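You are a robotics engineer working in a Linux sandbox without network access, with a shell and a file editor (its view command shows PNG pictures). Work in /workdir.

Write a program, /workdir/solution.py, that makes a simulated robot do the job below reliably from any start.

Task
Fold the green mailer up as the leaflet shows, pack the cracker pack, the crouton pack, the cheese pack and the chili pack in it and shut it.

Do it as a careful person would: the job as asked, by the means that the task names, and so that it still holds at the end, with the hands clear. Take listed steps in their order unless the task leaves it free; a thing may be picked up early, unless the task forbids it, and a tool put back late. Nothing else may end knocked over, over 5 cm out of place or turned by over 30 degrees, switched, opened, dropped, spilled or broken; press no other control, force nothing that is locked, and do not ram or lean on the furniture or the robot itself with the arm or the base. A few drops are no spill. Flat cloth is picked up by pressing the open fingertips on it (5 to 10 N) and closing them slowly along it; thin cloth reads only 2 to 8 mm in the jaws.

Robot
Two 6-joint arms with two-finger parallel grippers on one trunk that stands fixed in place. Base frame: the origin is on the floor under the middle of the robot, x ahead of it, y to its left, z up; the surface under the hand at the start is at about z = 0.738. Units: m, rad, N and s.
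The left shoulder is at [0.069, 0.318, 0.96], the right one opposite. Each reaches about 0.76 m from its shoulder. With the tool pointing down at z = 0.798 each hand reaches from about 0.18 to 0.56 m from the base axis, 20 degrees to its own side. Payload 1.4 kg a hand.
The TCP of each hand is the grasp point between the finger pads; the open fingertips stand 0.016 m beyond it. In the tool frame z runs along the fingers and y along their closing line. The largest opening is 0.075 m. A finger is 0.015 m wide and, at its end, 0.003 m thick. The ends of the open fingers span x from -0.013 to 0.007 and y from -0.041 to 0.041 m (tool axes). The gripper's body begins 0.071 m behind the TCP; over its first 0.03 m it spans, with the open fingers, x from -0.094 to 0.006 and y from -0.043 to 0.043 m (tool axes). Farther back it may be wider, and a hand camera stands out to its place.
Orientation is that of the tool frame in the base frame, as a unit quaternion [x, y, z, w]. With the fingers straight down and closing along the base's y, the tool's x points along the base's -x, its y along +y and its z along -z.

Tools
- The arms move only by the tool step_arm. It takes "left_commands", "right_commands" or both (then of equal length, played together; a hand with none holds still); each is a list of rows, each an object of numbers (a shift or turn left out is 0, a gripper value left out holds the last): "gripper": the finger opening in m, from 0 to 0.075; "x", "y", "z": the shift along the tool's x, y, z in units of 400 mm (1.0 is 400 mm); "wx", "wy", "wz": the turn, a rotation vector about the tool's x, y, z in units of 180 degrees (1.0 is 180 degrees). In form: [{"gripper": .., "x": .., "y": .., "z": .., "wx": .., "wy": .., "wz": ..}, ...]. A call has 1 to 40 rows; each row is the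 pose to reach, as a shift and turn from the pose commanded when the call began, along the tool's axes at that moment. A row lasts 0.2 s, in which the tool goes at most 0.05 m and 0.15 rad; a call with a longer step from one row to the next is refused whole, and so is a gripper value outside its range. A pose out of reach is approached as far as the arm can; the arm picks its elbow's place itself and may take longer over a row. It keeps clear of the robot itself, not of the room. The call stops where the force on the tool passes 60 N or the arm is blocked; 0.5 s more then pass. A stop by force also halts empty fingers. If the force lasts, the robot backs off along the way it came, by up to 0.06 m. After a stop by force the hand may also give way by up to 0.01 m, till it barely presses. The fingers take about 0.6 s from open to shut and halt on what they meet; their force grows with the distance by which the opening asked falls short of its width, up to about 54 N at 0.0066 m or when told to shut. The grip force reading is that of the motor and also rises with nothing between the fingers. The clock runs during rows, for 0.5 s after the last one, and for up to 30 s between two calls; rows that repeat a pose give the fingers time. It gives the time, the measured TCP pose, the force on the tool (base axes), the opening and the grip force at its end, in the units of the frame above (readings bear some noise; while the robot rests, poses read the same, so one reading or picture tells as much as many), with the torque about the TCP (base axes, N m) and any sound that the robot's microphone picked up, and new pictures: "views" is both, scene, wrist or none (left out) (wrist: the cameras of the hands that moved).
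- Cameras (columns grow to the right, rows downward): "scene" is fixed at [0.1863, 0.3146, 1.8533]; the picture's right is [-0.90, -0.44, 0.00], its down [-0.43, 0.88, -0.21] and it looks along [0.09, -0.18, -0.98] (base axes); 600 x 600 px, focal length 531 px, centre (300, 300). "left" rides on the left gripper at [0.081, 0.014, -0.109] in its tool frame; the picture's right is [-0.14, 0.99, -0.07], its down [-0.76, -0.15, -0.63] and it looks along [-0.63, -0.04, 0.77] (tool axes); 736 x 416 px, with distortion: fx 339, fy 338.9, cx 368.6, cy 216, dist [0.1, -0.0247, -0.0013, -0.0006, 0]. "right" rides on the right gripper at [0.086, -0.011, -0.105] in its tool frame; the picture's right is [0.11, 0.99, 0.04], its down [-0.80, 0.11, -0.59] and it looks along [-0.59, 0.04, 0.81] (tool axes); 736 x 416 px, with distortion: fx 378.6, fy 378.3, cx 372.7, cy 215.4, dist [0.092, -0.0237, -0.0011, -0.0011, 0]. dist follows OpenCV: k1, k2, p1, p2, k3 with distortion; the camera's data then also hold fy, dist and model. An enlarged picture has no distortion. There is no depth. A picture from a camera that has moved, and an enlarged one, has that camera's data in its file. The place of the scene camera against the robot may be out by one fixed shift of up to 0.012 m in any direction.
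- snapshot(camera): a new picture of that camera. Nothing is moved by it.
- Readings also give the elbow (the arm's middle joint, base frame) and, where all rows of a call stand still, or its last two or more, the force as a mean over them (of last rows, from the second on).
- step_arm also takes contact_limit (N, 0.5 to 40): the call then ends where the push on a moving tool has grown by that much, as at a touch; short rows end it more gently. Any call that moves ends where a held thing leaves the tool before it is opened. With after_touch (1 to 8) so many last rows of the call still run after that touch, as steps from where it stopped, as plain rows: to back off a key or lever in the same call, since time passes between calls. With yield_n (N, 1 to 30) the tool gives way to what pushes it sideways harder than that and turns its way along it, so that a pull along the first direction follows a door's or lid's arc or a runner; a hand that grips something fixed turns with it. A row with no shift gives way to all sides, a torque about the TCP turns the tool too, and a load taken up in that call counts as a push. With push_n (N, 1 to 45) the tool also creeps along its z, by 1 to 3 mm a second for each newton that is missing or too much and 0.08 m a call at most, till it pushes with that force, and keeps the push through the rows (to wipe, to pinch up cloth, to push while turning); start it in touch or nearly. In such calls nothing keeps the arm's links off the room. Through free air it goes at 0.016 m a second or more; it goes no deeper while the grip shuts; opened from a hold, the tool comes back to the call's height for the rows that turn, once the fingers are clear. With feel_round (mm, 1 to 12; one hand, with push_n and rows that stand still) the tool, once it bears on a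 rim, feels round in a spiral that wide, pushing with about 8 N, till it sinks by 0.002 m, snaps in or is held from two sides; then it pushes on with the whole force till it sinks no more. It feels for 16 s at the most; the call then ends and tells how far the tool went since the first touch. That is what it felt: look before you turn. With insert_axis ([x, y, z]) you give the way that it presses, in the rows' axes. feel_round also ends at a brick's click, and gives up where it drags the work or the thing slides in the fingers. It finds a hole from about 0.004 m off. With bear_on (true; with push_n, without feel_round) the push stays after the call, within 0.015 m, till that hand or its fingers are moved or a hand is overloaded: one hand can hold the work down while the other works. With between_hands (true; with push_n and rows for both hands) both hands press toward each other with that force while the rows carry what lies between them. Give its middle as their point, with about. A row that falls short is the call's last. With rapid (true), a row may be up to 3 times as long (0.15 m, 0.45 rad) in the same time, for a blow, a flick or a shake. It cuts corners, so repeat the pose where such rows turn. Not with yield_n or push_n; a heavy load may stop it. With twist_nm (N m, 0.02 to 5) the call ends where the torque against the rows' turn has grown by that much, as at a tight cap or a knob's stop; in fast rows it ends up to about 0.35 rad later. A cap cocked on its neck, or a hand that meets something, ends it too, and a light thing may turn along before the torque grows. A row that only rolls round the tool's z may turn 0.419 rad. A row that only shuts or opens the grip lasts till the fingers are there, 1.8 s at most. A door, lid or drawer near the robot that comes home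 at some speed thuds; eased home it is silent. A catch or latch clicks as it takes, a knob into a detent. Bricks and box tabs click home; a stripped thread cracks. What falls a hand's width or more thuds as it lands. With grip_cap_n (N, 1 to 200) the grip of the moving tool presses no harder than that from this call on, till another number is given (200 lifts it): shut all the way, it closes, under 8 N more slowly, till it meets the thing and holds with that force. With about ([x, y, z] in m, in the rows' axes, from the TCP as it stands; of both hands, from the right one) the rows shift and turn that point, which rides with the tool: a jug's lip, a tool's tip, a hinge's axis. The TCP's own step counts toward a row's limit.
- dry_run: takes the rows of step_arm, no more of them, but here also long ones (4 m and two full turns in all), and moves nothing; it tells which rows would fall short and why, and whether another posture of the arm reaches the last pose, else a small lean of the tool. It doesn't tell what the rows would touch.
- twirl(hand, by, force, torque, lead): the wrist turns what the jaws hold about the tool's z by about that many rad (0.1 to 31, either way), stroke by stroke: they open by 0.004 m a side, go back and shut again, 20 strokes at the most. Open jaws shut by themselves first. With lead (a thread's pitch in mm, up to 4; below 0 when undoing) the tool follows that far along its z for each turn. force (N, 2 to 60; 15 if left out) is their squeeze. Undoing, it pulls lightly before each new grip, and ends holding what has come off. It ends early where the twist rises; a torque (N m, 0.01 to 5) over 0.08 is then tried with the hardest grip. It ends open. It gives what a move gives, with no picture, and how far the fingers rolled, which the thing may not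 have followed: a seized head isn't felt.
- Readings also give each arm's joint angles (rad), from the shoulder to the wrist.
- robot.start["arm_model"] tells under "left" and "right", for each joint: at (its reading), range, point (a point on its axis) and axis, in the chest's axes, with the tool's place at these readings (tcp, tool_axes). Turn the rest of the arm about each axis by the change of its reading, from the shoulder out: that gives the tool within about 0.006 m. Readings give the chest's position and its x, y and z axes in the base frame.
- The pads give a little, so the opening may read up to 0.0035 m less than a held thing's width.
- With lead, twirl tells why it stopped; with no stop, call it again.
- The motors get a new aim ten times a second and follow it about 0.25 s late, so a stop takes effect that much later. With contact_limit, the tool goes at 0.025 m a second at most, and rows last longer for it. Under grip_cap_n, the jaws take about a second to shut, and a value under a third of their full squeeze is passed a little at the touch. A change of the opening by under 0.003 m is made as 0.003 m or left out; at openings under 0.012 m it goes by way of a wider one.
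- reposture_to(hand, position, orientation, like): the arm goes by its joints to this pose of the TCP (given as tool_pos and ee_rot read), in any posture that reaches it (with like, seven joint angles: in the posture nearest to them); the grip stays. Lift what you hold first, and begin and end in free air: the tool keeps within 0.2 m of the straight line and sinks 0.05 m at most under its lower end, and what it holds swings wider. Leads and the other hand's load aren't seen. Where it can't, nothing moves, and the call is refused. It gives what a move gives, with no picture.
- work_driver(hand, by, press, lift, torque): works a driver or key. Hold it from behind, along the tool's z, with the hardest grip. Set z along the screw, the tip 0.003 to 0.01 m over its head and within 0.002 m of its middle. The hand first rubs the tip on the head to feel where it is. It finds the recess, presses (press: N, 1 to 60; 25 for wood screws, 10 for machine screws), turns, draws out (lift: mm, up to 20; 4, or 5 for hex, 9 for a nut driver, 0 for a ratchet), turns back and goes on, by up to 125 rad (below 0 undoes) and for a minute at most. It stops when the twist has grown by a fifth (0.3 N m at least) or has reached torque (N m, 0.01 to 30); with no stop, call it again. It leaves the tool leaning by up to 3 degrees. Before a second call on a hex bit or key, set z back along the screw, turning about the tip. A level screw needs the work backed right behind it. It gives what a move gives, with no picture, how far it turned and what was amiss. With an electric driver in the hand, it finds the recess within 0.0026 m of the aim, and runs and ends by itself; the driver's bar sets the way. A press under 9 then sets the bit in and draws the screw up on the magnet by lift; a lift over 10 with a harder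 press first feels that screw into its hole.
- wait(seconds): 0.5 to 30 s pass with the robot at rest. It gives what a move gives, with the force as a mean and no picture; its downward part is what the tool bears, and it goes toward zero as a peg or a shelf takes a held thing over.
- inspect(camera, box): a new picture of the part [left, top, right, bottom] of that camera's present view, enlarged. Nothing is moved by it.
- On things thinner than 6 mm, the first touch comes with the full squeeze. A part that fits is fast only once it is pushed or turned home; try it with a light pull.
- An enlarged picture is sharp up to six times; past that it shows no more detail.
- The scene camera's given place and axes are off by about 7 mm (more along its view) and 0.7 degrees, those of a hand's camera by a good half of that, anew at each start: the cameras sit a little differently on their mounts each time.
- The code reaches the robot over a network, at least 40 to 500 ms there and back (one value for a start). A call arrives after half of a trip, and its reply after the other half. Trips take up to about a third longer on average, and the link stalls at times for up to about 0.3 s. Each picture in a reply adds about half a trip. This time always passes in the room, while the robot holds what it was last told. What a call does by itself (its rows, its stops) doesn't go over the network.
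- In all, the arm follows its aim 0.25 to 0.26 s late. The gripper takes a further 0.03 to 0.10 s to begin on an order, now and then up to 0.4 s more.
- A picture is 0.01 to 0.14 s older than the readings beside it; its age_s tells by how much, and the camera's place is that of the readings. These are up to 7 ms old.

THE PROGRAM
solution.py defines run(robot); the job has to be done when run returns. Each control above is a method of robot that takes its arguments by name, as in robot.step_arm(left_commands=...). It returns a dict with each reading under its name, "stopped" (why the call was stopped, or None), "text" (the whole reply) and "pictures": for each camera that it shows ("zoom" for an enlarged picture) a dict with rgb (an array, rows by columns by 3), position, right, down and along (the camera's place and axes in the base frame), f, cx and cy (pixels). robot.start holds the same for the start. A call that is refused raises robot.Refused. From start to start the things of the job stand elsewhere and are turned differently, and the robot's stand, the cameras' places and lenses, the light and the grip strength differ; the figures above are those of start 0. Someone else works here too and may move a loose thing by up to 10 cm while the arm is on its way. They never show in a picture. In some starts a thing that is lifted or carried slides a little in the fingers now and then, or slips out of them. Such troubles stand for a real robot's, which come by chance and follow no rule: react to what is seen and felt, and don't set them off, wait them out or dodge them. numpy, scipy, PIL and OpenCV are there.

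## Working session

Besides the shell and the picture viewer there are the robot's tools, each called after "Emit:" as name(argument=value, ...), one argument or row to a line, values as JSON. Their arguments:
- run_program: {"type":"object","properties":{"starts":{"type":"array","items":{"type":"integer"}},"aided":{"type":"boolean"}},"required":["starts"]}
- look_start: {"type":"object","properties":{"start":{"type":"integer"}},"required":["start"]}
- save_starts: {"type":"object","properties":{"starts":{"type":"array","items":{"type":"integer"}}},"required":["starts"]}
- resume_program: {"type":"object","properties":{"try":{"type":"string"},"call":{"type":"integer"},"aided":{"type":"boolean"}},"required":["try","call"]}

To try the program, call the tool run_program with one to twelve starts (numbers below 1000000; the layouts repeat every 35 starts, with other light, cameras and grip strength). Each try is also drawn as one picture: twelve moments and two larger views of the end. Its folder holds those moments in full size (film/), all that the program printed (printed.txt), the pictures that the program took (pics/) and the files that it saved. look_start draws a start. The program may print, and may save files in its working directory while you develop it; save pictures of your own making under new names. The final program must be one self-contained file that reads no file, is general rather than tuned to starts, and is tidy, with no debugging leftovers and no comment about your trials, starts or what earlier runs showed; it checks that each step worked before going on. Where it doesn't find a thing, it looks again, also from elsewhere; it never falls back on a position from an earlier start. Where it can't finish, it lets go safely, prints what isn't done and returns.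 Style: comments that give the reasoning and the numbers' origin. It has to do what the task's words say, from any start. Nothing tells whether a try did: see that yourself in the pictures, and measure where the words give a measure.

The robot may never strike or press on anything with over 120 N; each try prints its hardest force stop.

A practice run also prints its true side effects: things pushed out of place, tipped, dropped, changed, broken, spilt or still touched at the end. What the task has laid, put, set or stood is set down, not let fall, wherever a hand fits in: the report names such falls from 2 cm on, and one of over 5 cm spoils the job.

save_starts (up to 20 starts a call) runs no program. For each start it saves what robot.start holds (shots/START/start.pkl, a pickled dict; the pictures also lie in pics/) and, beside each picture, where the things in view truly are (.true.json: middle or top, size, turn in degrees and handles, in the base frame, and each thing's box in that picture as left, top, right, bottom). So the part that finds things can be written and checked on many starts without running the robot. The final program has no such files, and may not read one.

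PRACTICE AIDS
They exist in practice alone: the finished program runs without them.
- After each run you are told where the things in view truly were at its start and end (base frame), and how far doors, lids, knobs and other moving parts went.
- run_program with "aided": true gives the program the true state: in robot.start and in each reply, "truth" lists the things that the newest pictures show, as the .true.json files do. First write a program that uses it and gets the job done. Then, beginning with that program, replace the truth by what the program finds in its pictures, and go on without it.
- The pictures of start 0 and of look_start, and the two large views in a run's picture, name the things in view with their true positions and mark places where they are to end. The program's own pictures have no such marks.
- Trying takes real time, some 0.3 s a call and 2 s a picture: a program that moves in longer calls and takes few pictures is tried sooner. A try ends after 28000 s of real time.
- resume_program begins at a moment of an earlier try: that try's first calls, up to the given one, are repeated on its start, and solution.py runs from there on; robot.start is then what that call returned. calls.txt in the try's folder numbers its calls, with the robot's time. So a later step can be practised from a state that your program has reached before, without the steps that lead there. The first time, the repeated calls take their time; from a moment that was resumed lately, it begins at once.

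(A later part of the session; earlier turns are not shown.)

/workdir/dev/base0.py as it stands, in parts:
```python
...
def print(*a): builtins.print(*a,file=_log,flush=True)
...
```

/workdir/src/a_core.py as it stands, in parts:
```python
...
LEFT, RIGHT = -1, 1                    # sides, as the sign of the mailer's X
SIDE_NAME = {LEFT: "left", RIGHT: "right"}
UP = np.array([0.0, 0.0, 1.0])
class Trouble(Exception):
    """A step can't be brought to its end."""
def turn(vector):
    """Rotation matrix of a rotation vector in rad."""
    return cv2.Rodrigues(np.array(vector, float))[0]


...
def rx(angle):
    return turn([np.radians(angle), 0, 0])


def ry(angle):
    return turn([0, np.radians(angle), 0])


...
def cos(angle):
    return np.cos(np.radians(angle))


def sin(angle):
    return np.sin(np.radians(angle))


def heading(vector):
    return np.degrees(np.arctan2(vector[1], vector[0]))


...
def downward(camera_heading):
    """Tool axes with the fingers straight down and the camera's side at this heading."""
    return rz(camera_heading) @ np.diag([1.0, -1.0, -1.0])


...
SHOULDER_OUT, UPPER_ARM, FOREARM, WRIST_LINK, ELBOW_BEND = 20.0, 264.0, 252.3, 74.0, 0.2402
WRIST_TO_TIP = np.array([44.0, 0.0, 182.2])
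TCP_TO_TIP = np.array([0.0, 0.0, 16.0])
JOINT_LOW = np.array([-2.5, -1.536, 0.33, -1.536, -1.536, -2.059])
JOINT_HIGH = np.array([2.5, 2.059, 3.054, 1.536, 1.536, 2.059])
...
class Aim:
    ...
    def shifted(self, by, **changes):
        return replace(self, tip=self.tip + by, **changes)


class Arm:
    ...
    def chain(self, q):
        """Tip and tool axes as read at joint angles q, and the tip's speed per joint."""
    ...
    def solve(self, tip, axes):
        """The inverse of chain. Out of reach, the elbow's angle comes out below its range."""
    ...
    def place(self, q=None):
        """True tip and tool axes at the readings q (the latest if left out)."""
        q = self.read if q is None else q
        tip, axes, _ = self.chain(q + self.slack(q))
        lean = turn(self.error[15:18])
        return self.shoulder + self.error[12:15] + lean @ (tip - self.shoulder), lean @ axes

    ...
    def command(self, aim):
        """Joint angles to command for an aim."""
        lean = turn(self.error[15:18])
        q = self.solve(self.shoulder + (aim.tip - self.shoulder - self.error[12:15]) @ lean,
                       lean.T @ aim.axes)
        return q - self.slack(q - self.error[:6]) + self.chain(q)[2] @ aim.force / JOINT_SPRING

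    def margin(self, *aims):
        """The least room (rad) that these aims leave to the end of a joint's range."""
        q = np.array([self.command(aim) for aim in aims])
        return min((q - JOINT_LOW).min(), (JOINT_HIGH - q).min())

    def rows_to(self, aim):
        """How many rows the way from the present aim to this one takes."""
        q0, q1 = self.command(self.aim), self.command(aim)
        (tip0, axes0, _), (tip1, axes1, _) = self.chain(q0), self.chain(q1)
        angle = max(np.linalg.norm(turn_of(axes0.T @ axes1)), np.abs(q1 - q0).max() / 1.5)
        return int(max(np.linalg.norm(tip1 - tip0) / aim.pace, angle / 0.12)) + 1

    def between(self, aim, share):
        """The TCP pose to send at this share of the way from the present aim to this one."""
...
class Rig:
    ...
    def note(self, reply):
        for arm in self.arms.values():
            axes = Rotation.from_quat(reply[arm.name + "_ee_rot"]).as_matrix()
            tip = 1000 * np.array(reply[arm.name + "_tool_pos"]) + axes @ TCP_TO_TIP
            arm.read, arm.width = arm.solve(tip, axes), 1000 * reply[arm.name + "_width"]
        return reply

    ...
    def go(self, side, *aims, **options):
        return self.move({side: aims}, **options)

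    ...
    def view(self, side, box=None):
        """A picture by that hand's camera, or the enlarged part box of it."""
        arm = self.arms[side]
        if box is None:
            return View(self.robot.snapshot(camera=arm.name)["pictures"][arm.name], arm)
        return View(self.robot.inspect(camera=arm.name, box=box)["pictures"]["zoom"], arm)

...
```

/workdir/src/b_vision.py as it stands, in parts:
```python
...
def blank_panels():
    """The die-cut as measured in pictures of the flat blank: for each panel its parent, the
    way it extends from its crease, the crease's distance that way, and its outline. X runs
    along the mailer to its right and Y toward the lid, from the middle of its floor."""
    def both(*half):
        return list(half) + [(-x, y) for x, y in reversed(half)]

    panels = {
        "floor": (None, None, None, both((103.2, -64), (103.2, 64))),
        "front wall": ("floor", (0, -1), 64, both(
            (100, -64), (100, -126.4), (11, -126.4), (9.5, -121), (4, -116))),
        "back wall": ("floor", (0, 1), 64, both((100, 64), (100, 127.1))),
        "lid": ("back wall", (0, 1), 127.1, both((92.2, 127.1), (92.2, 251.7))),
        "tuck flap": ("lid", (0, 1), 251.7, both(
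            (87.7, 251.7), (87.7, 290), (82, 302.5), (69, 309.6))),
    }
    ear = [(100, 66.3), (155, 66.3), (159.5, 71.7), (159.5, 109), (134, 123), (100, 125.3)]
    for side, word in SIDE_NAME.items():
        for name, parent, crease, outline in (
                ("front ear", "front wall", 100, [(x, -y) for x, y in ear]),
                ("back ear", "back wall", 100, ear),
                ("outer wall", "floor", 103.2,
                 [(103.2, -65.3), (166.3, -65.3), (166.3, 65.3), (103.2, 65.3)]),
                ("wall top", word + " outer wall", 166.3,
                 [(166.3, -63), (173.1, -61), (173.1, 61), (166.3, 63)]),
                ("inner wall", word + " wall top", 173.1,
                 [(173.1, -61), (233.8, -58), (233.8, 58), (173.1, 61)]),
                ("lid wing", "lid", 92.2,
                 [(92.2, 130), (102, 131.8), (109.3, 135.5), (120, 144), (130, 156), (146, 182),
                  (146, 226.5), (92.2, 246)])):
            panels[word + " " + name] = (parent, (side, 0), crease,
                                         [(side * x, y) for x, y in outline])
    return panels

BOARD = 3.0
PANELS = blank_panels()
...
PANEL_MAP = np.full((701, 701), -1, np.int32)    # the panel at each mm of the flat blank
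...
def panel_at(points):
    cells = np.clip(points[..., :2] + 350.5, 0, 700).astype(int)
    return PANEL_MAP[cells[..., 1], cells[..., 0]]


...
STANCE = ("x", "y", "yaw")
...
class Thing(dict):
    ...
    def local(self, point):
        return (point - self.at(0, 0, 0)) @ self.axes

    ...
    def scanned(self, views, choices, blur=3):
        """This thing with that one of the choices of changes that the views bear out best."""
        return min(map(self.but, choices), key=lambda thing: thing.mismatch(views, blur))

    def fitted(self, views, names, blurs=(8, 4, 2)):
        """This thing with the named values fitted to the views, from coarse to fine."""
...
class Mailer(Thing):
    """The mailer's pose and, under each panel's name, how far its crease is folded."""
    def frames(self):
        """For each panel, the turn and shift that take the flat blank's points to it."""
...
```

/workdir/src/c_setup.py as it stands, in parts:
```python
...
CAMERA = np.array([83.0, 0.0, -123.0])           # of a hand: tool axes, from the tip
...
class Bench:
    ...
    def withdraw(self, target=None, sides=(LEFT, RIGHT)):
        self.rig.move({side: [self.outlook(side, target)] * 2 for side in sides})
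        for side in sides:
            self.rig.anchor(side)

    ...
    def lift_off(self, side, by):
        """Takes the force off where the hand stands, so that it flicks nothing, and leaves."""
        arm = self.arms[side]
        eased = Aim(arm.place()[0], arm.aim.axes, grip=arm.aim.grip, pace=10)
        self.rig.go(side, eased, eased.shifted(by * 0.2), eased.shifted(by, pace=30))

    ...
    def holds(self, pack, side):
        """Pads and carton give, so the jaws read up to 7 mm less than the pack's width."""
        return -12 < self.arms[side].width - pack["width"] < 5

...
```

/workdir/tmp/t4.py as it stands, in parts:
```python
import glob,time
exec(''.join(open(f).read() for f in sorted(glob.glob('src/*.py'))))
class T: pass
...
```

View /workdir/tmp/z.png

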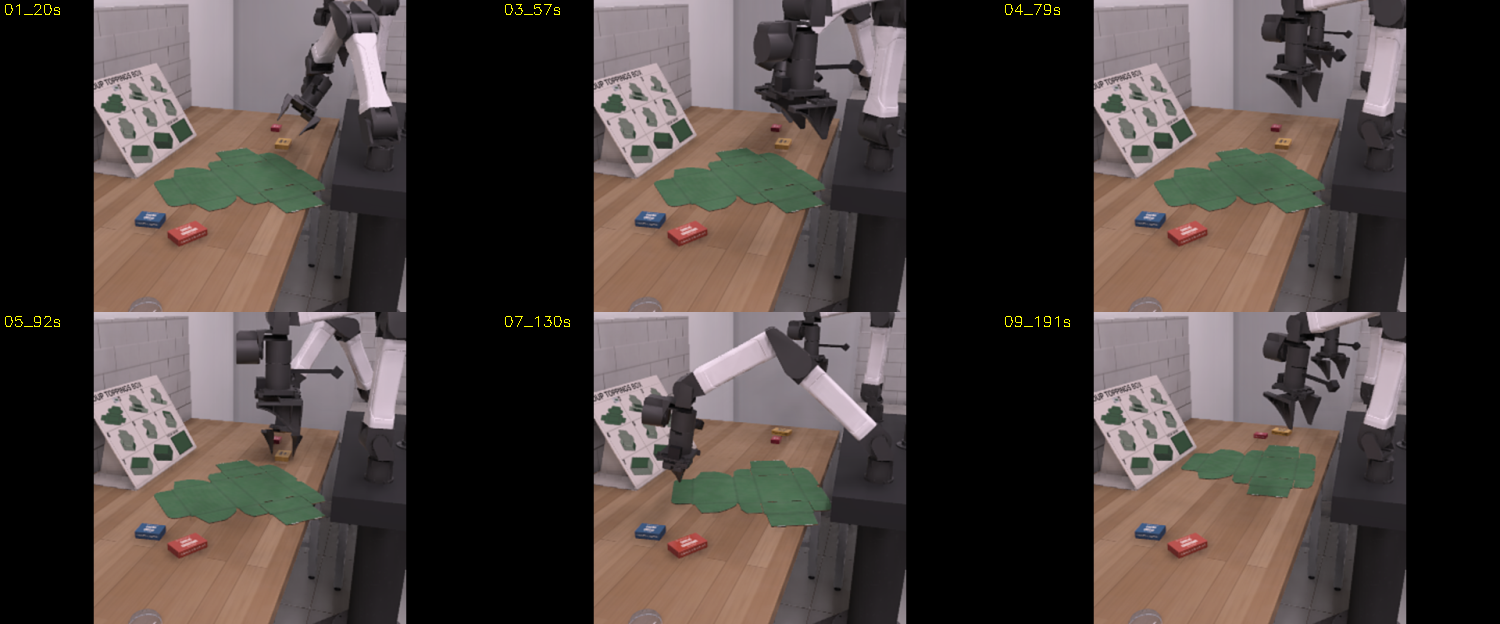

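```bash
cd /workdir; cat > src/d_fold.py <<'E'
# ---------------------------------------------------------------- folding

class Crease:
    """The circle about a crease, in the mailer's frame: out along the flat panel, then up."""

    def __init__(self, centre, out, length, up=UP):
        self.centre, self.out, self.up = np.array(centre, float), np.array(out, float), up
        self.length = length

    def along(self, angle):
        return cos(angle) * self.out + sin(angle) * self.up

    def at(self, angle, radius, behind=0.0):
        return self.centre + radius * self.along(angle) - behind * self.along(angle + 90)

    def angle_of(self, point):
        way = point - self.centre
        return (heading((way @ self.out, way @ self.up)) + 90) % 360 - 90

    def push(self, angle, radius):
        """The force that folds it this far. A crease takes 0.022 N mm per degree and mm of its
        length; past 10 degrees it yields, and only 0.45 of the rest is spring."""
        spring = min(angle, 10 + 0.45 * (angle - 10))
        return 0.022 * self.length * spring / radius * self.along(angle + 90)


class Folder(Bench):
    """Folds the tray. Card springs back by nearly half, so what has to stand by itself is
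    folded well past its place; and the light blank is held down for every fold."""

    def look(self, sides=(LEFT, RIGHT), target=None, also=(), **ranges):
        """Measures where the mailer stands and the named creases, each within its range."""
        self.withdraw(target, sides)
        views = [self.rig.view(side) for side in sides]
        ranges = {name.replace("_", " "): span for name, span in ranges.items()}
        mailer = self.mailer
        for blurs in ((8, 4), (4, 2)):
            for name, (low, high) in ranges.items():
                mailer = mailer.scanned(views, [{name: a} for a in np.arange(low, high + 1, 3.0)], blurs[1])
            mailer = mailer.fitted(views, STANCE + tuple(ranges) + also, blurs)
        self.mailer = mailer
        return views

    def hold_down(self, side, x, y):
        """Presses the board down at this point, the hand leaning out of the other's way."""
        aim = self.mailer.aim((x, y, BOARD + 2), ry(40 * side) @ downward(-90), pace=10)
        self.rig.go(side, aim.shifted(110 * UP, swing=True, pace=40), aim.shifted(12 * UP, pace=25),
                    replace(aim, force=-3 * UP), replace(aim, force=-16 * UP))

    def let_go(self, side, by=110 * UP):
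        self.lift_off(side, by)
        self.withdraw(sides=[side])

    def prise(self, side, crease, radius, angle, axes):
        """Lifts a panel that lies (nearly) flat, so that it keeps a gap to get under.

        No finger fits under it: a fingertip pushes on its edge toward the crease and takes it up
        by friction, briskly, since the edge creeps off it."""
        def aim(angle, push, down=0, back=0, pace=15):
            tip = crease.at(angle, radius + back) + 3 * crease.out - start * UP
            return self.mailer.aim(tip, axes, crease.push(angle, radius) * bool(push)
                                   - push * crease.along(angle) - down * UP, pace=pace)

        start = crease.at(angle, radius)[2]
        before, touch = aim(angle, 0, 3, 14, 8), aim(angle, 5, 3, pace=8)
        self.rig.go(side, before.shifted(90 * UP, force=0 * UP, swing=True, pace=40),
                    before.shifted(10 * UP, force=0 * UP, pace=25), before, before, touch, touch,
                    *[aim(a, 5) for a in np.linspace(angle + 6, 55, 6)], aim(55, 5))
        self.lift_off(side, self.mailer.axes @ (40 * crease.out + 40 * UP))

    def fold_over(self, side, crease, radius, angle, axes, goal, seconds):
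        """Pushes a panel that stands off the table over to the goal and keeps it there."""
        def under(a, back=0):
            """The fingertip hangs past the panel's edge, which rests on the finger's side."""
            tip = crease.at(a, radius) + (4 + back) * crease.out - depth * UP
            grip = 4 * np.clip((45 - a) / 30, 0, 1)
            force = (crease.push(a - angle, radius) @ crease.along(a - angle + 90)) * crease.along(a + 90)
            return self.mailer.aim(tip, axes, (force - grip * crease.along(a)) * (not back), pace=10)

        def over(a, gain=1.0):
            return self.mailer.aim(crease.at(a, lever, 1.5 + 2.5 * sin(a)), axes,
                                   gain * crease.push(a, lever), pace=8)

        lever = radius - 16
        depth = min(crease.at(angle, radius)[2], 16)
        before = under(angle, 16)
        self.rig.go(side, before.shifted(80 * UP, swing=True, pace=40),
                    before.shifted(10 * UP, pace=25), before, before,
                    *map(under, np.arange(angle, 85, 10)),
                    *[over(a, 0.8) for a in np.linspace(95, goal, 6)])
        # The arm is a soft spring, so the force is trimmed till the fingertip is where it belongs.
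        gain = 0.8
        for _ in range(2 + seconds // 2):
            reached = crease.angle_of(self.mailer.local(self.arms[side].place()[0]))
            lag = np.radians(crease.angle_of(self.mailer.local(over(goal).tip)) - reached) * lever
            gain = np.clip(gain + 0.3 * lag / np.linalg.norm(crease.push(goal, lever)), 0, 2.2)
            self.rig.go(side, *[over(goal, gain)] * 5)
        self.rig.go(side, *[over(a, gain * share) for a, share in ((goal - 20, 0.6), (100, 0.2))],
                    under(70, 12), under(70, 20).shifted(50 * UP, pace=30))

    def stand_up(self, name, side, crease, radius, axes, holds, wanted, goals, seconds):
        """Folds a flat panel till it stands at the wanted angle by itself."""
        goal, held = goals[0], None
        for _ in range(9):
            angle = self.mailer[name]
            if angle >= wanted:
                break
            spot = holds[angle > 4]
            if spot != held:
                if held:
                    self.lift_off(-side, 60 * UP)
                self.hold_down(-side, *spot[:2])
                held = spot
            crease.centre = np.where(crease.out + UP, crease.centre, spot[2])
            if angle > 4:
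                if angle > 60:
                    goal = min(goal + 1.6 * (wanted + 3 - angle), goals[1])
                self.fold_over(side, crease, radius, angle, axes, goal, seconds)
            else:
                self.prise(side, crease, radius, max(angle, 0), axes)
            self.look([side], **{name: (0, 110)})
        self.let_go(-side)
        if self.mailer[name] < wanted - 10:
            raise Trouble(f"the {name} won't stand up")

    def front_wall(self):
        # Past 135 degrees its ears would meet the flat side walls; there it is kept, and creeps.
        self.stand_up("front wall", LEFT, Crease((0, -64, 1.5), (0, -1, 0), 200), 62.4,
                      downward(180), {False: (25, 45, 22), True: (70, 30, -30)}, 79, (134, 137), 24)

    def back_ear(self, side):
        spot = (-45 * side, 90, 90)
        self.stand_up(SIDE_NAME[side] + " back ear", side, Crease((100 * side, 0, 1.5), (side, 0, 0), 59),
                      59.5, downward(-90), {False: spot, True: spot}, 80, (152, 172), 0)

    def front_ear(self, side):
        """One finger sweeps the ear in; the jaws then squeeze it toward the standing wall."""
        name, goal = SIDE_NAME[side] + " front ear", 152

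        def aim(out, inward, grip, up=22, push=0, pace=10):
            wall = Crease((side * (100 + out), -64, 1.5), (0, -1, 0), 200)
            angle = self.mailer["front wall"]
            # Leaning outward by 43 degrees sets the fingers' sloping edge upright.
            axes = rx(90 - angle) @ ry(43 * side) @ downward(90 - 90 * side)
            return self.mailer.aim(wall.at(angle, up, -inward), axes, (-side * push, 0, 0),
                                   grip=grip, pace=pace)

        self.hold_down(-side, -30 * side, 10)
        for _ in range(4):
            squeezed = aim(-40, 8, BOARD - 40 * np.tan(np.radians(goal)), push=1.5)
            start = -28 if self.mailer[name] < 45 else 0
            self.rig.go(side, replace(aim(35, start, 0, 110), swing=True, pace=40),
                        aim(28, start, 0, pace=20), aim(20, 8, 0), aim(15, 8, 36), aim(15, 8, 36),
                        aim(-28, 8, 36, push=1.5), replace(squeezed, grip=30), *[squeezed] * 12,
                        aim(-28, 8, 36), aim(35, 8, 36, pace=15), aim(45, 0, 36, 110, pace=30))
            self.look([side], also=("front wall",), **{name: (0, 120)})
            if self.mailer[name] >= 80:
                break
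            if self.mailer[name] > 60:
                goal = min(goal + 1.6 * (83 - self.mailer[name]), 172)
        self.let_go(-side)
        if self.mailer[name] < 70:
            raise Trouble(f"the {name} won't stay folded in")

    def back_wall(self):
        """The right hand raises the back wall by its ear, and stays there holding the box.

        With its ears in, this wall can't be folded past upright, so it stands only while held."""
        crease = Crease((100 + 40 * cos(self.mailer["right back ear"]), 64, 1.5), (0, 1, 0), 200)

        def aim(angle, lean, press=0, **more):
            # The grip's middle is 57 mm from the crease, 52 degrees ahead of the wall.
            axes = rx(lean) @ downward(-90)
            force = np.linalg.norm(crease.push(angle, 57)) * crease.along(angle + 142) - press * UP
            return self.mailer.aim(crease.at(angle + 52, 57) + 10 * axes[:, 2], axes, force,
                                   **{"pace": 8, **more})

        lean = next((a for a in range(0, 30, 5) if self.arms[RIGHT].margin(aim(0, a)) > 0.15), 30)
        self.hold_down(LEFT, -35, 30)
        start = aim(0, lean, grip=34)
        self.rig.go(RIGHT, start.shifted(90 * UP, swing=True, pace=40), replace(start, pace=15), start)
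        # Lightly gripped, the ear turns in the fingers while the wall is still easy to move.
        self.rig.go(RIGHT, aim(0, lean), grip_cap_n=5)
        self.rig.go(RIGHT, *[aim(a, lean) for a in np.linspace(8, 45 + lean, 6)])
        self.rig.go(RIGHT, aim(45 + lean, lean), grip_cap_n=30)
        crease.centre[0] = 100
        self.rig.go(RIGHT, *[aim(a, a - 45) for a in np.linspace(50 + lean, 91, 6)], aim(91, 46, 10))
        self.let_go(LEFT, self.mailer.axes @ (0, 0, 110))

    def side_wall(self, side):
        """Raises the outer wall, rolls the inner one over the ears and squeezes its tabs home."""
        outer, top, inner = (f"{SIDE_NAME[side]} {part}" for part in ("outer wall", "wall top", "inner wall"))

        def aim(out, up, grip=48, tilt=0, force=(0, 0), pace=10):
            """The inner finger's tip at this distance out from the floor's crease."""
            axes = ry(tilt * side) @ rx(32) @ downward(-90)      # leaning clear of the lid
            tip = np.array([side * (103.2 + out), -3, up]) - side * grip / 2 * axes[:, 1]
            return self.mailer.aim(tip, axes, (-side * force[0], 0, -force[1]), grip=grip, pace=pace)

        self.prise(side, Crease((170 * side, 10, 1.5), (side, 0, 0), 64), 64, 0, downward(-90))
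        self.look([side], **{inner: (0, 60)})
        self.rig.go(side, replace(aim(150, 80, 0), swing=True, pace=40), aim(150, 5, 0, pace=20),
                    aim(128, 5, 0, force=(1, 0)), aim(112, 22, 0, force=(1, 0)),
                    aim(60, 25, 0, force=(1.5, 0)), *[aim(5, 42, 0, force=(3, 0))] * 15)
        self.rig.go(side, aim(5, 42, force=(3, 0)), aim(-8, 82, force=(2, 0), tilt=10),
                    aim(-30, 80, tilt=20, force=(2, 1.5)), aim(-35, 62, tilt=20, force=(1.5, 2.5)))
        self.rig.go(side, aim(-34, 30, tilt=10, force=(2, 2.5)))
        self.rig.go(side, aim(-20, 22, 24, force=(2, 1)), aim(-8, 20, 10, force=(2, 1)))
        self.rig.go(side, replace(self.arms[side].aim, grip=0), grip_cap_n=30)


E
cat > dev/dry.py <<'E'
"""offline: python3 dev/dry.py x y yaw [steps]  -> joint margins and clearances per move"""
import glob,sys
exec(''.join(open(f).read() for f in sorted(glob.glob('src/*.py'))))
from scipy.spatial import cKDTree
np.set_printoptions(precision=0,suppress=True,linewidth=200)
def cyl(a,b,r,n=10):
    d=(b-a)/np.linalg.norm(b-a);u=np.cross(d,[.3,.5,.8]);u/=np.linalg.norm(u);v=np.cross(d,u)
    return np.array([p+r*(u*np.cos(t)+v*np.sin(t)) for p in np.linspace(a,b,int(np.linalg.norm(b-a)/12)+2) for t in np.arange(n)*2*np.pi/n])
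def body(arm,q,g):
    tip,R,_=arm.chain(q);P={}
    f=[]
    for z in np.arange(0,88,4.):
        x0=np.interp(z,[0,54,68,88],[-5,-55,-93,-93]);t=np.interp(z,[0,27,70],[2.5,6,23])
        f+=[(x,s*(g/2+y),-z) for x in np.linspace(x0,6,int((6-x0)/6)+2) for y in(0,t) for s in(-1,1)]
    f=np.array(f);P['tip']=tip+f[f[:,2]>-25]@R.T;P['finger']=tip+f[f[:,2]<=-25]@R.T
    P['rail']=tip+np.array([(x,y,z) for x in np.linspace(-97,6,12) for y in np.linspace(-43,43,10) for z in(-87,-104)])@R.T
    w=tip-R@WRIST_TO_TIP;c=tip+R@CAMERA
    P['cam']=np.r_[cyl(c-R[:,0]*15,c+R[:,0]*15,20),cyl(c-R[:,0]*100,c,6,4)]
    A=turn([0,0,q[0]]);W=A@turn([0,sum(q[1:4]),0]);j=w-W[:,2]*WRIST_LINK;a=q[1]+q[2]-ELBOW_BEND;e=j-FOREARM*(A[:,0]*np.sin(a)+UP*np.cos(a))
    P['wrist']=np.r_[cyl(w+R[:,2]*80,w-R[:,2]*30,29),cyl(w,w-W[:,0]*80,32),cyl(w,j,33),cyl(j-W[:,1]*38,j+W[:,1]*38,32)];P['arm']=cyl(j,e,33)
    return P
def cloud(m):
    G=np.argwhere(PANEL_MAP[::2,::2]>=0)[:,::-1]*2.-350;G=np.c_[G,0*G[:,0]];L=panel_at(G);F=list(m.frames().values())
    return np.array([F[l][0]@p+F[l][1] for p,l in zip(G,L)]),L
class Fake:
    Refused=KeyError
    start={h+k:v for h,y in(('left',.3),('right',-.3)) for k,v in(('_tool_pos',[.3,y,.96]),('_ee_rot',[0,1,0,0]),('_width',.075))}
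class DryRig(Rig):
    quiet=False;worst=9
    def anchor(s,side): pass
    def wait(s,t): pass
    def move(s,paths,**o):
        C,L=cloud(job.mailer);T=cKDTree(C);near={};mg=9;aa=(999,)
        for i in range(max(map(len,paths.values()))):
            pairs=[(s.arms[k],p[min(i,len(p)-1)]) for k,p in paths.items()];n=min(max(a.rows_to(x) for a,x in pairs),5)
            for a,x in pairs:
                if a.margin(x)<mg: mg=a.margin(x);q=a.command(x);mj=(a.name[0],i,int(np.minimum(q-JOINT_LOW,JOINT_HIGH-q).argmin()))
            for k in range(1,n+1 if not s.quiet else 0):
                for a,x in pairs:
                    p,R=a.between(x,k/n);a.qc=a.solve(p+R@TCP_TO_TIP,R);keep=a.aim
                    a.aim=replace(keep,force=0*UP);p,R=a.between(replace(x,force=0*UP),k/n);a.aim=keep
                    for part,P in body(a,a.solve(p+R@TCP_TO_TIP,R),x.grip).items():
                        if part=='tip' and not x.swing: continue
                        d,j=T.query(P,distance_upper_bound=15);c=[(d.min(),list(PANELS)[L[j[d.argmin()]]])] if d.min()<15 else []
                        c+=[((P[:,2]-job.mailer['z']).min(),'table'),(np.max([P[:,0]-160,P[:,2]-890,840-P[:,2]],0).min(),'chest')]
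                        for dd,w in c:
                            if dd<12: key=a.name[0]+' '+part+'~'+w;near[key]=min(near.get(key,(99,)),(round(dd),i))
                B=[body(a,getattr(a,'qc',a.read),a.aim.grip) for a in s.arms.values()]
                aa=min(aa,(round(min(200,cKDTree(np.concatenate(list(B[0].values()))).query(np.concatenate(list(B[1].values())),distance_upper_bound=70)[0].min())),i))
            for a,x in pairs: a.aim=replace(x,swing=False);a.read=a.command(replace(x,force=0*UP));a.width=max(x.grip,job.fakew)
        s.worst=min(s.worst,mg);f=sys._getframe(1);f=f.f_back if f.f_code.co_name=='go' else f
        if mg<.08 or near or aa[0]<70: print('  ',f.f_code.co_name,('MARGIN %.2f %s'%(mg,mj))*int(mg<.08),('ARMS %d@%d'%aa)*int(aa[0]<70) if not s.quiet else '','; '.join('%s %d@%d'%(k,*v) for k,v in near.items()))
        return True
exec(open('dev/dry_steps.py').read())
E
cat > dev/dry_steps.py <<'E'
Rig=DryRig
job=Folder(Fake());job.fakew=0;job.mailer=Mailer(x=float(sys.argv[1]),y=float(sys.argv[2]),z=740,yaw=float(sys.argv[3]));job.rig.quiet='q' in sys.argv[4:]
def look(sides=(LEFT,RIGHT),target=None,also=(),**r):
    for n in r: job.mailer[n]=25 if job.mailer[n]<4 and 'front ear' not in n else 84
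    job.withdraw(target,sides)
job.look=look;job.withdraw();M=lambda **k:job.mailer.update({n.replace('_',' '):v for n,v in k.items()})
for s in('job.front_wall()','job.front_ear(LEFT)','job.front_ear(RIGHT)','job.back_ear(LEFT)','job.back_ear(RIGHT)','job.back_wall()','M(back_wall=90)','job.side_wall(LEFT)'):
    print(s);exec(s)
E
time python3 dev/dry.py 365 0 -88
```

```text
job.front_wall()
   prise  ARMS 11@4 
   lift_off  ARMS 28@0 
   fold_over  ARMS 66@15 
   fold_over  ARMS 66@0 
   fold_over  ARMS 66@0 
   fold_over  ARMS 66@0 
   fold_over  ARMS 66@0 
   fold_over  ARMS 66@0 
   fold_over  ARMS 66@0 
   fold_over  ARMS 66@0 
   fold_over  ARMS 66@0 
   fold_over  ARMS 66@0 
   fold_over  ARMS 66@0 
   fold_over  ARMS 66@0 
   fold_over  ARMS 66@0 
   fold_over  ARMS 66@0 
   fold_over  ARMS 66@0 
   fold_over  ARMS 69@0 
job.front_ear(LEFT)
   front_ear   l finger~left front ear 1@2; l finger~front wall 4@7
job.front_ear(RIGHT)
   front_ear   r finger~right front ear 1@2; r finger~front wall 4@7
job.back_ear(LEFT)
job.back_ear(RIGHT)
   hold_down   l finger~left back ear 0@1; l rail~left back ear 7@2
   lift_off   l finger~left back ear 0@1; l rail~left back ear 7@0
job.back_wall()
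   hold_down   l finger~left back ear 1@2; l rail~left back ear 3@2
   back_wall   r finger~right back ear 4@0
   back_wall   r finger~right back ear 6@0
   back_wall   r finger~right front ear 5@5
   lift_off   l finger~left back ear 1@0; l rail~left back ear 3@0
M(back_wall=90)
job.side_wall(LEFT)
   side_wall   l finger~left inner wall 1@2; l finger~left front ear 6@5
   side_wall   l finger~left front ear 6@0
   side_wall   l finger~left front ear 0@1
   side_wall   l finger~left front ear 1@0
real	0m19.545s
user	0m19.237s
sys	0m0.167s
```

```bash
cd /workdir && ls . src dev && wc -l src/* dev/*.py && cat src/a_core.py
```

```text
.:
dev
pics
runs
shots
solution.py
src
start0
tmp

dev:
base0.py
build.py
dry.py
dry_steps.py
e1.py
e2.py
e3.py
e4.py
e5.py
e6.py
f1.py
f2.py
f3.py
geom.py
hook.py
kin0.py
mont.py

src:
a_core.py
b_vision.py
c_setup.py
d_fold.py
  285 src/a_core.py
  402 src/b_vision.py
  363 src/c_setup.py
  211 src/d_fold.py
   79 dev/base0.py
    9 dev/build.py
   54 dev/dry.py
    8 dev/dry_steps.py
   19 dev/e1.py
   21 dev/e2.py
   29 dev/e3.py
   36 dev/e4.py
   25 dev/e5.py
   54 dev/e6.py
   13 dev/f1.py
   19 dev/f2.py
   15 dev/f3.py
   21 dev/geom.py
   91 dev/hook.py
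   26 dev/kin0.py
   12 dev/mont.py
 1792 total
"""Folds the green mailer, packs the four packs in it and shuts it.

Lengths are in mm, forces in N and angles in degrees (joint angles in rad).
"""
from copy import copy
from dataclasses import dataclass, replace

import cv2
import numpy as np
from scipy.optimize import least_squares
from scipy.spatial.transform import Rotation

LEFT, RIGHT = -1, 1                    # sides, as the sign of the mailer's X
SIDE_NAME = {LEFT: "left", RIGHT: "right"}
UP = np.array([0.0, 0.0, 1.0])


class Trouble(Exception):
    """A step can't be brought to its end."""


def turn(vector):
    """Rotation matrix of a rotation vector in rad."""
    return cv2.Rodrigues(np.array(vector, float))[0]


def turn_of(matrix):
    """Rotation vector in rad of a rotation matrix."""
    return Rotation.from_matrix(matrix).as_rotvec()


def rx(angle):
    return turn([np.radians(angle), 0, 0])


def ry(angle):
    return turn([0, np.radians(angle), 0])


def rz(angle):
    return turn([0, 0, np.radians(angle)])


def cos(angle):
    return np.cos(np.radians(angle))


def sin(angle):
    return np.sin(np.radians(angle))


def heading(vector):
    return np.degrees(np.arctan2(vector[1], vector[0]))


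def wrap(angle, period=360):
    return (angle + period / 2) % period - period / 2


def downward(camera_heading):
    """Tool axes with the fingers straight down and the camera's side at this heading."""
    return rz(camera_heading) @ np.diag([1.0, -1.0, -1.0])


# ---------------------------------------------------------------- the arms

# Link lengths and joint ranges as in robot.start["arm_model"], the ranges less 2 degrees.
SHOULDER_OUT, UPPER_ARM, FOREARM, WRIST_LINK, ELBOW_BEND = 20.0, 264.0, 252.3, 74.0, 0.2402
WRIST_TO_TIP = np.array([44.0, 0.0, 182.2])
TCP_TO_TIP = np.array([0.0, 0.0, 16.0])
JOINT_LOW = np.array([-2.5, -1.536, 0.33, -1.536, -1.536, -2.059])
JOINT_HIGH = np.array([2.5, 2.059, 3.054, 1.536, 1.536, 2.059])
# The joints act as springs toward their command (N mm per rad: motor torque over lag), so
# a force at the fingertips is made by commanding the joints that much past where they are.
JOINT_SPRING = np.array([78.0, 75.0, 75.0, 10.5, 10.5, 10.5]) * 1000
# What the readings leave out, with its likely size: the joints' zeros, their flex per metre
# of lever under the hand's weight, and the shift and turn of the shoulder and of the camera.
ERROR_SIZE = np.repeat([0.035, 0.035, 0.03, 0.03, 5.0, 0.012, 3.0, 0.008], 3)


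def hand_shape(opening, margin):
    """Corners of the two fingers and of the rail behind them: tool axes, from the tip."""
    def solid(*cuts):
        return np.array([(x, y, z + margin) for z, left, right, near, far in cuts
                         for x in (left - margin, right + margin)
                         for y in (near - margin, far + margin)])

    inner = opening / 2
    finger = solid((0, -5, 6, inner, inner + 3), (-70, -93, 6, inner, inner + 23),
                   (-87, -93, 6, inner, inner + 23))
    return finger, finger * (1, -1, 1), solid((-87, -97, 6, -43, 43), (-104, -97, 6, -43, 43))


@dataclass
class Aim:
    """Where the middle of the fingertips shall be, and the force they shall exert there."""
    tip: np.ndarray
    axes: np.ndarray
    force: np.ndarray = (0.0, 0.0, 0.0)
    grip: float = 0.0                  # opening
    pace: float = 30.0                 # travel per row of 0.2 s
    swing: bool = False                # go evenly by the joints, not in a straight line

    def shifted(self, by, **changes):
        return replace(self, tip=self.tip + by, **changes)


class Arm:
    """Kinematics of one arm, both as the readings have it and as it truly stands."""

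    def __init__(self, side):
        self.side, self.name = side, SIDE_NAME[side]
        self.shoulder = np.array([60.0, -300.0 * side, 960.0])
        self.error = np.zeros(len(ERROR_SIZE))
        self.read = self.width = self.sent = self.aim = self.adrift = None

    def chain(self, q):
        """Tip and tool axes as read at joint angles q, and the tip's speed per joint."""
        plane = turn([0, 0, q[0]])
        place = self.shoulder + plane[:, 0] * SHOULDER_OUT
        pivots, spindles = [self.shoulder], [UP] + [plane[:, 1]] * 3
        for length, pitch in ((UPPER_ARM, q[1]), (FOREARM, q[1] + q[2] - ELBOW_BEND),
                              (WRIST_LINK, sum(q[1:4]))):
            pivots.append(place)
            place = place + length * (plane[:, 0] * np.sin(pitch) + UP * np.cos(pitch))
        wrist = plane @ turn([0, sum(q[1:4]), 0]) @ turn([q[4], 0, 0])
        axes = wrist @ turn([0, 0, q[5]])
        tip = place + axes @ WRIST_TO_TIP
        spindles += [wrist[:, 0], wrist[:, 2]]
        return tip, axes, np.cross(spindles, tip - np.array(pivots + [place, place]))

    def solve(self, tip, axes):
        """The inverse of chain. Out of reach, the elbow's angle comes out below its range."""
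        wrist = tip - axes @ WRIST_TO_TIP - self.shoulder
        bearing = np.arctan2(wrist[1], wrist[0])
        local = turn([0, 0, -bearing]) @ axes
        pitch = np.arctan2(local[0, 2], local[2, 2]) % (2 * np.pi)
        out = np.hypot(*wrist[:2]) - SHOULDER_OUT - WRIST_LINK * np.sin(pitch)
        up = wrist[2] - WRIST_LINK * np.cos(pitch)
        stretch = (out ** 2 + up ** 2 - UPPER_ARM ** 2 - FOREARM ** 2) / (2 * UPPER_ARM * FOREARM)
        bend = np.arccos(np.clip(stretch, -1, 1))
        lift = np.arctan2(out, up) - np.arctan2(FOREARM * np.sin(bend),
                                                UPPER_ARM + FOREARM * np.cos(bend))
        elbow = bend + ELBOW_BEND
        return np.array([bearing, lift, elbow, pitch - lift - elbow,
                         -np.arcsin(np.clip(local[1, 2], -1, 1)),
                         np.arctan2(local[1, 0], local[1, 1])])

    def slack(self, q):
        """How far the joints truly stand from their readings q."""
        return self.error[:6] - self.error[6:12] * self.chain(q)[2][:, 2] / 1000

    def place(self, q=None):
        """True tip and tool axes at the readings q (the latest if left out)."""
        q = self.read if q is None else q
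        tip, axes, _ = self.chain(q + self.slack(q))
        lean = turn(self.error[15:18])
        return self.shoulder + self.error[12:15] + lean @ (tip - self.shoulder), lean @ axes

    def camera(self, q, position, axes):
        """True place and axes of the hand's camera from those that its picture gives."""
        read_tip, read_axes, _ = self.chain(q)
        tip, tool = self.place(q)
        return (tip + tool @ ((position - read_tip) @ read_axes + self.error[18:21]),
                tool @ turn(self.error[21:24]) @ read_axes.T @ axes)

    def command(self, aim):
        """Joint angles to command for an aim."""
        lean = turn(self.error[15:18])
        q = self.solve(self.shoulder + (aim.tip - self.shoulder - self.error[12:15]) @ lean,
                       lean.T @ aim.axes)
        return q - self.slack(q - self.error[:6]) + self.chain(q)[2] @ aim.force / JOINT_SPRING

    def margin(self, *aims):
        """The least room (rad) that these aims leave to the end of a joint's range."""
        q = np.array([self.command(aim) for aim in aims])
        return min((q - JOINT_LOW).min(), (JOINT_HIGH - q).min())

    def rows_to(self, aim):
        """How many rows the way from the present aim to this one takes."""
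        q0, q1 = self.command(self.aim), self.command(aim)
        (tip0, axes0, _), (tip1, axes1, _) = self.chain(q0), self.chain(q1)
        angle = max(np.linalg.norm(turn_of(axes0.T @ axes1)), np.abs(q1 - q0).max() / 1.5)
        return int(max(np.linalg.norm(tip1 - tip0) / aim.pace, angle / 0.12)) + 1

    def between(self, aim, share):
        """The TCP pose to send at this share of the way from the present aim to this one."""
        old = self.aim
        if aim.swing:
            q = (1 - share) * self.command(old) + share * self.command(aim)
        else:
            q = self.command(Aim(old.tip + share * (aim.tip - old.tip),
                                 old.axes @ turn(share * turn_of(old.axes.T @ aim.axes)),
                                 old.force + share * np.subtract(aim.force, old.force)))
        tip, axes, _ = self.chain(np.clip(q, JOINT_LOW, JOINT_HIGH))
        return tip - axes @ TCP_TO_TIP, axes


class Rig:
    """The robot, moved by aims. Rows are relative, so it keeps count of what it has sent."""

    def __init__(self, robot):
        self.robot = robot
        self.arms = {side: Arm(side) for side in (LEFT, RIGHT)}
        self.note(robot.start)
        for arm in self.arms.values():
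            self.adopt(arm)

    def note(self, reply):
        for arm in self.arms.values():
            axes = Rotation.from_quat(reply[arm.name + "_ee_rot"]).as_matrix()
            tip = 1000 * np.array(reply[arm.name + "_tool_pos"]) + axes @ TCP_TO_TIP
            arm.read, arm.width = arm.solve(tip, axes), 1000 * reply[arm.name + "_width"]
        return reply

    @staticmethod
    def adopt(arm):
        """At the start and after a stop, the arm's command is the place where it stands."""
        arm.aim = Aim(*arm.place(), grip=arm.aim.grip if arm.aim else arm.width)
        arm.sent, arm.adrift = arm.between(arm.aim, 1), True

    def anchor(self, side):
        """In free air, command the present aim outright, which puts the count right."""
        arm = self.arms[side]
        try:
            if arm.adrift:
                self.note(self.robot.reposture_to(
                    hand=arm.name, position=(arm.sent[0] / 1000).tolist(),
                    orientation=Rotation.from_matrix(arm.sent[1]).as_quat().tolist()))
            arm.adrift = False
        except self.robot.Refused:
            pass

    def wait(self, seconds):
        self.note(self.robot.wait(seconds=seconds))

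    def go(self, side, *aims, **options):
        return self.move({side: aims}, **options)

    def move(self, paths, **options):
        """Leads the hands through their lists of aims, in step. False if they were stopped."""
        arms = [self.arms[side] for side in paths]
        track = [[(*arm.sent, arm.aim.grip) for arm in arms]]
        for i in range(max(map(len, paths.values()))):
            pairs = [(arm, paths[arm.side][min(i, len(paths[arm.side]) - 1)]) for arm in arms]
            least = max(arm.rows_to(aim) for arm, aim in pairs)
            for count in range(least, 4 * least + 4):
                leg = [[(*arm.between(aim, k / count), aim.grip) for arm, aim in pairs]
                       for k in range(1, count + 1)]
                # A row may go 50 mm and 0.15 rad.
                if all(np.linalg.norm(b[0] - a[0]) < 48 and np.trace(a[1].T @ b[1]) > 2.979
                       for old, new in zip(track[-1:] + leg, leg) for a, b in zip(old, new)):
                    break
            else:
                raise Trouble("an arm has no smooth way to where it is needed")
            track += leg
            for arm, aim in pairs:
                arm.aim = replace(aim, swing=False)
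        for first in range(1, len(track), 40):
            commands = {}
            for arm, poses in zip(arms, zip(*track[first:first + 40])):
                start, frame = arm.sent
                commands[arm.name + "_commands"] = [
                    dict(zip(("x", "y", "z", "wx", "wy", "wz", "gripper"), map(float, (
                        *(tcp - start) @ frame / 400, *turn_of(frame.T @ axes) / np.pi,
                        np.clip(grip, 0, 75) / 1000)))) for tcp, axes, grip in poses]
                arm.sent = poses[-1][:2]
            reply = self.note(self.robot.step_arm(**commands, **options))
            if reply["stopped"] or "out of reach" in reply["text"]:
                for arm in arms:
                    self.adopt(arm)
                return False
        return True

    def view(self, side, box=None):
        """A picture by that hand's camera, or the enlarged part box of it."""
        arm = self.arms[side]
        if box is None:
            return View(self.robot.snapshot(camera=arm.name)["pictures"][arm.name], arm)
        return View(self.robot.inspect(camera=arm.name, box=box)["pictures"]["zoom"], arm)

    def overview(self):
        return View(self.robot.snapshot(camera="scene")["pictures"]["scene"])
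```

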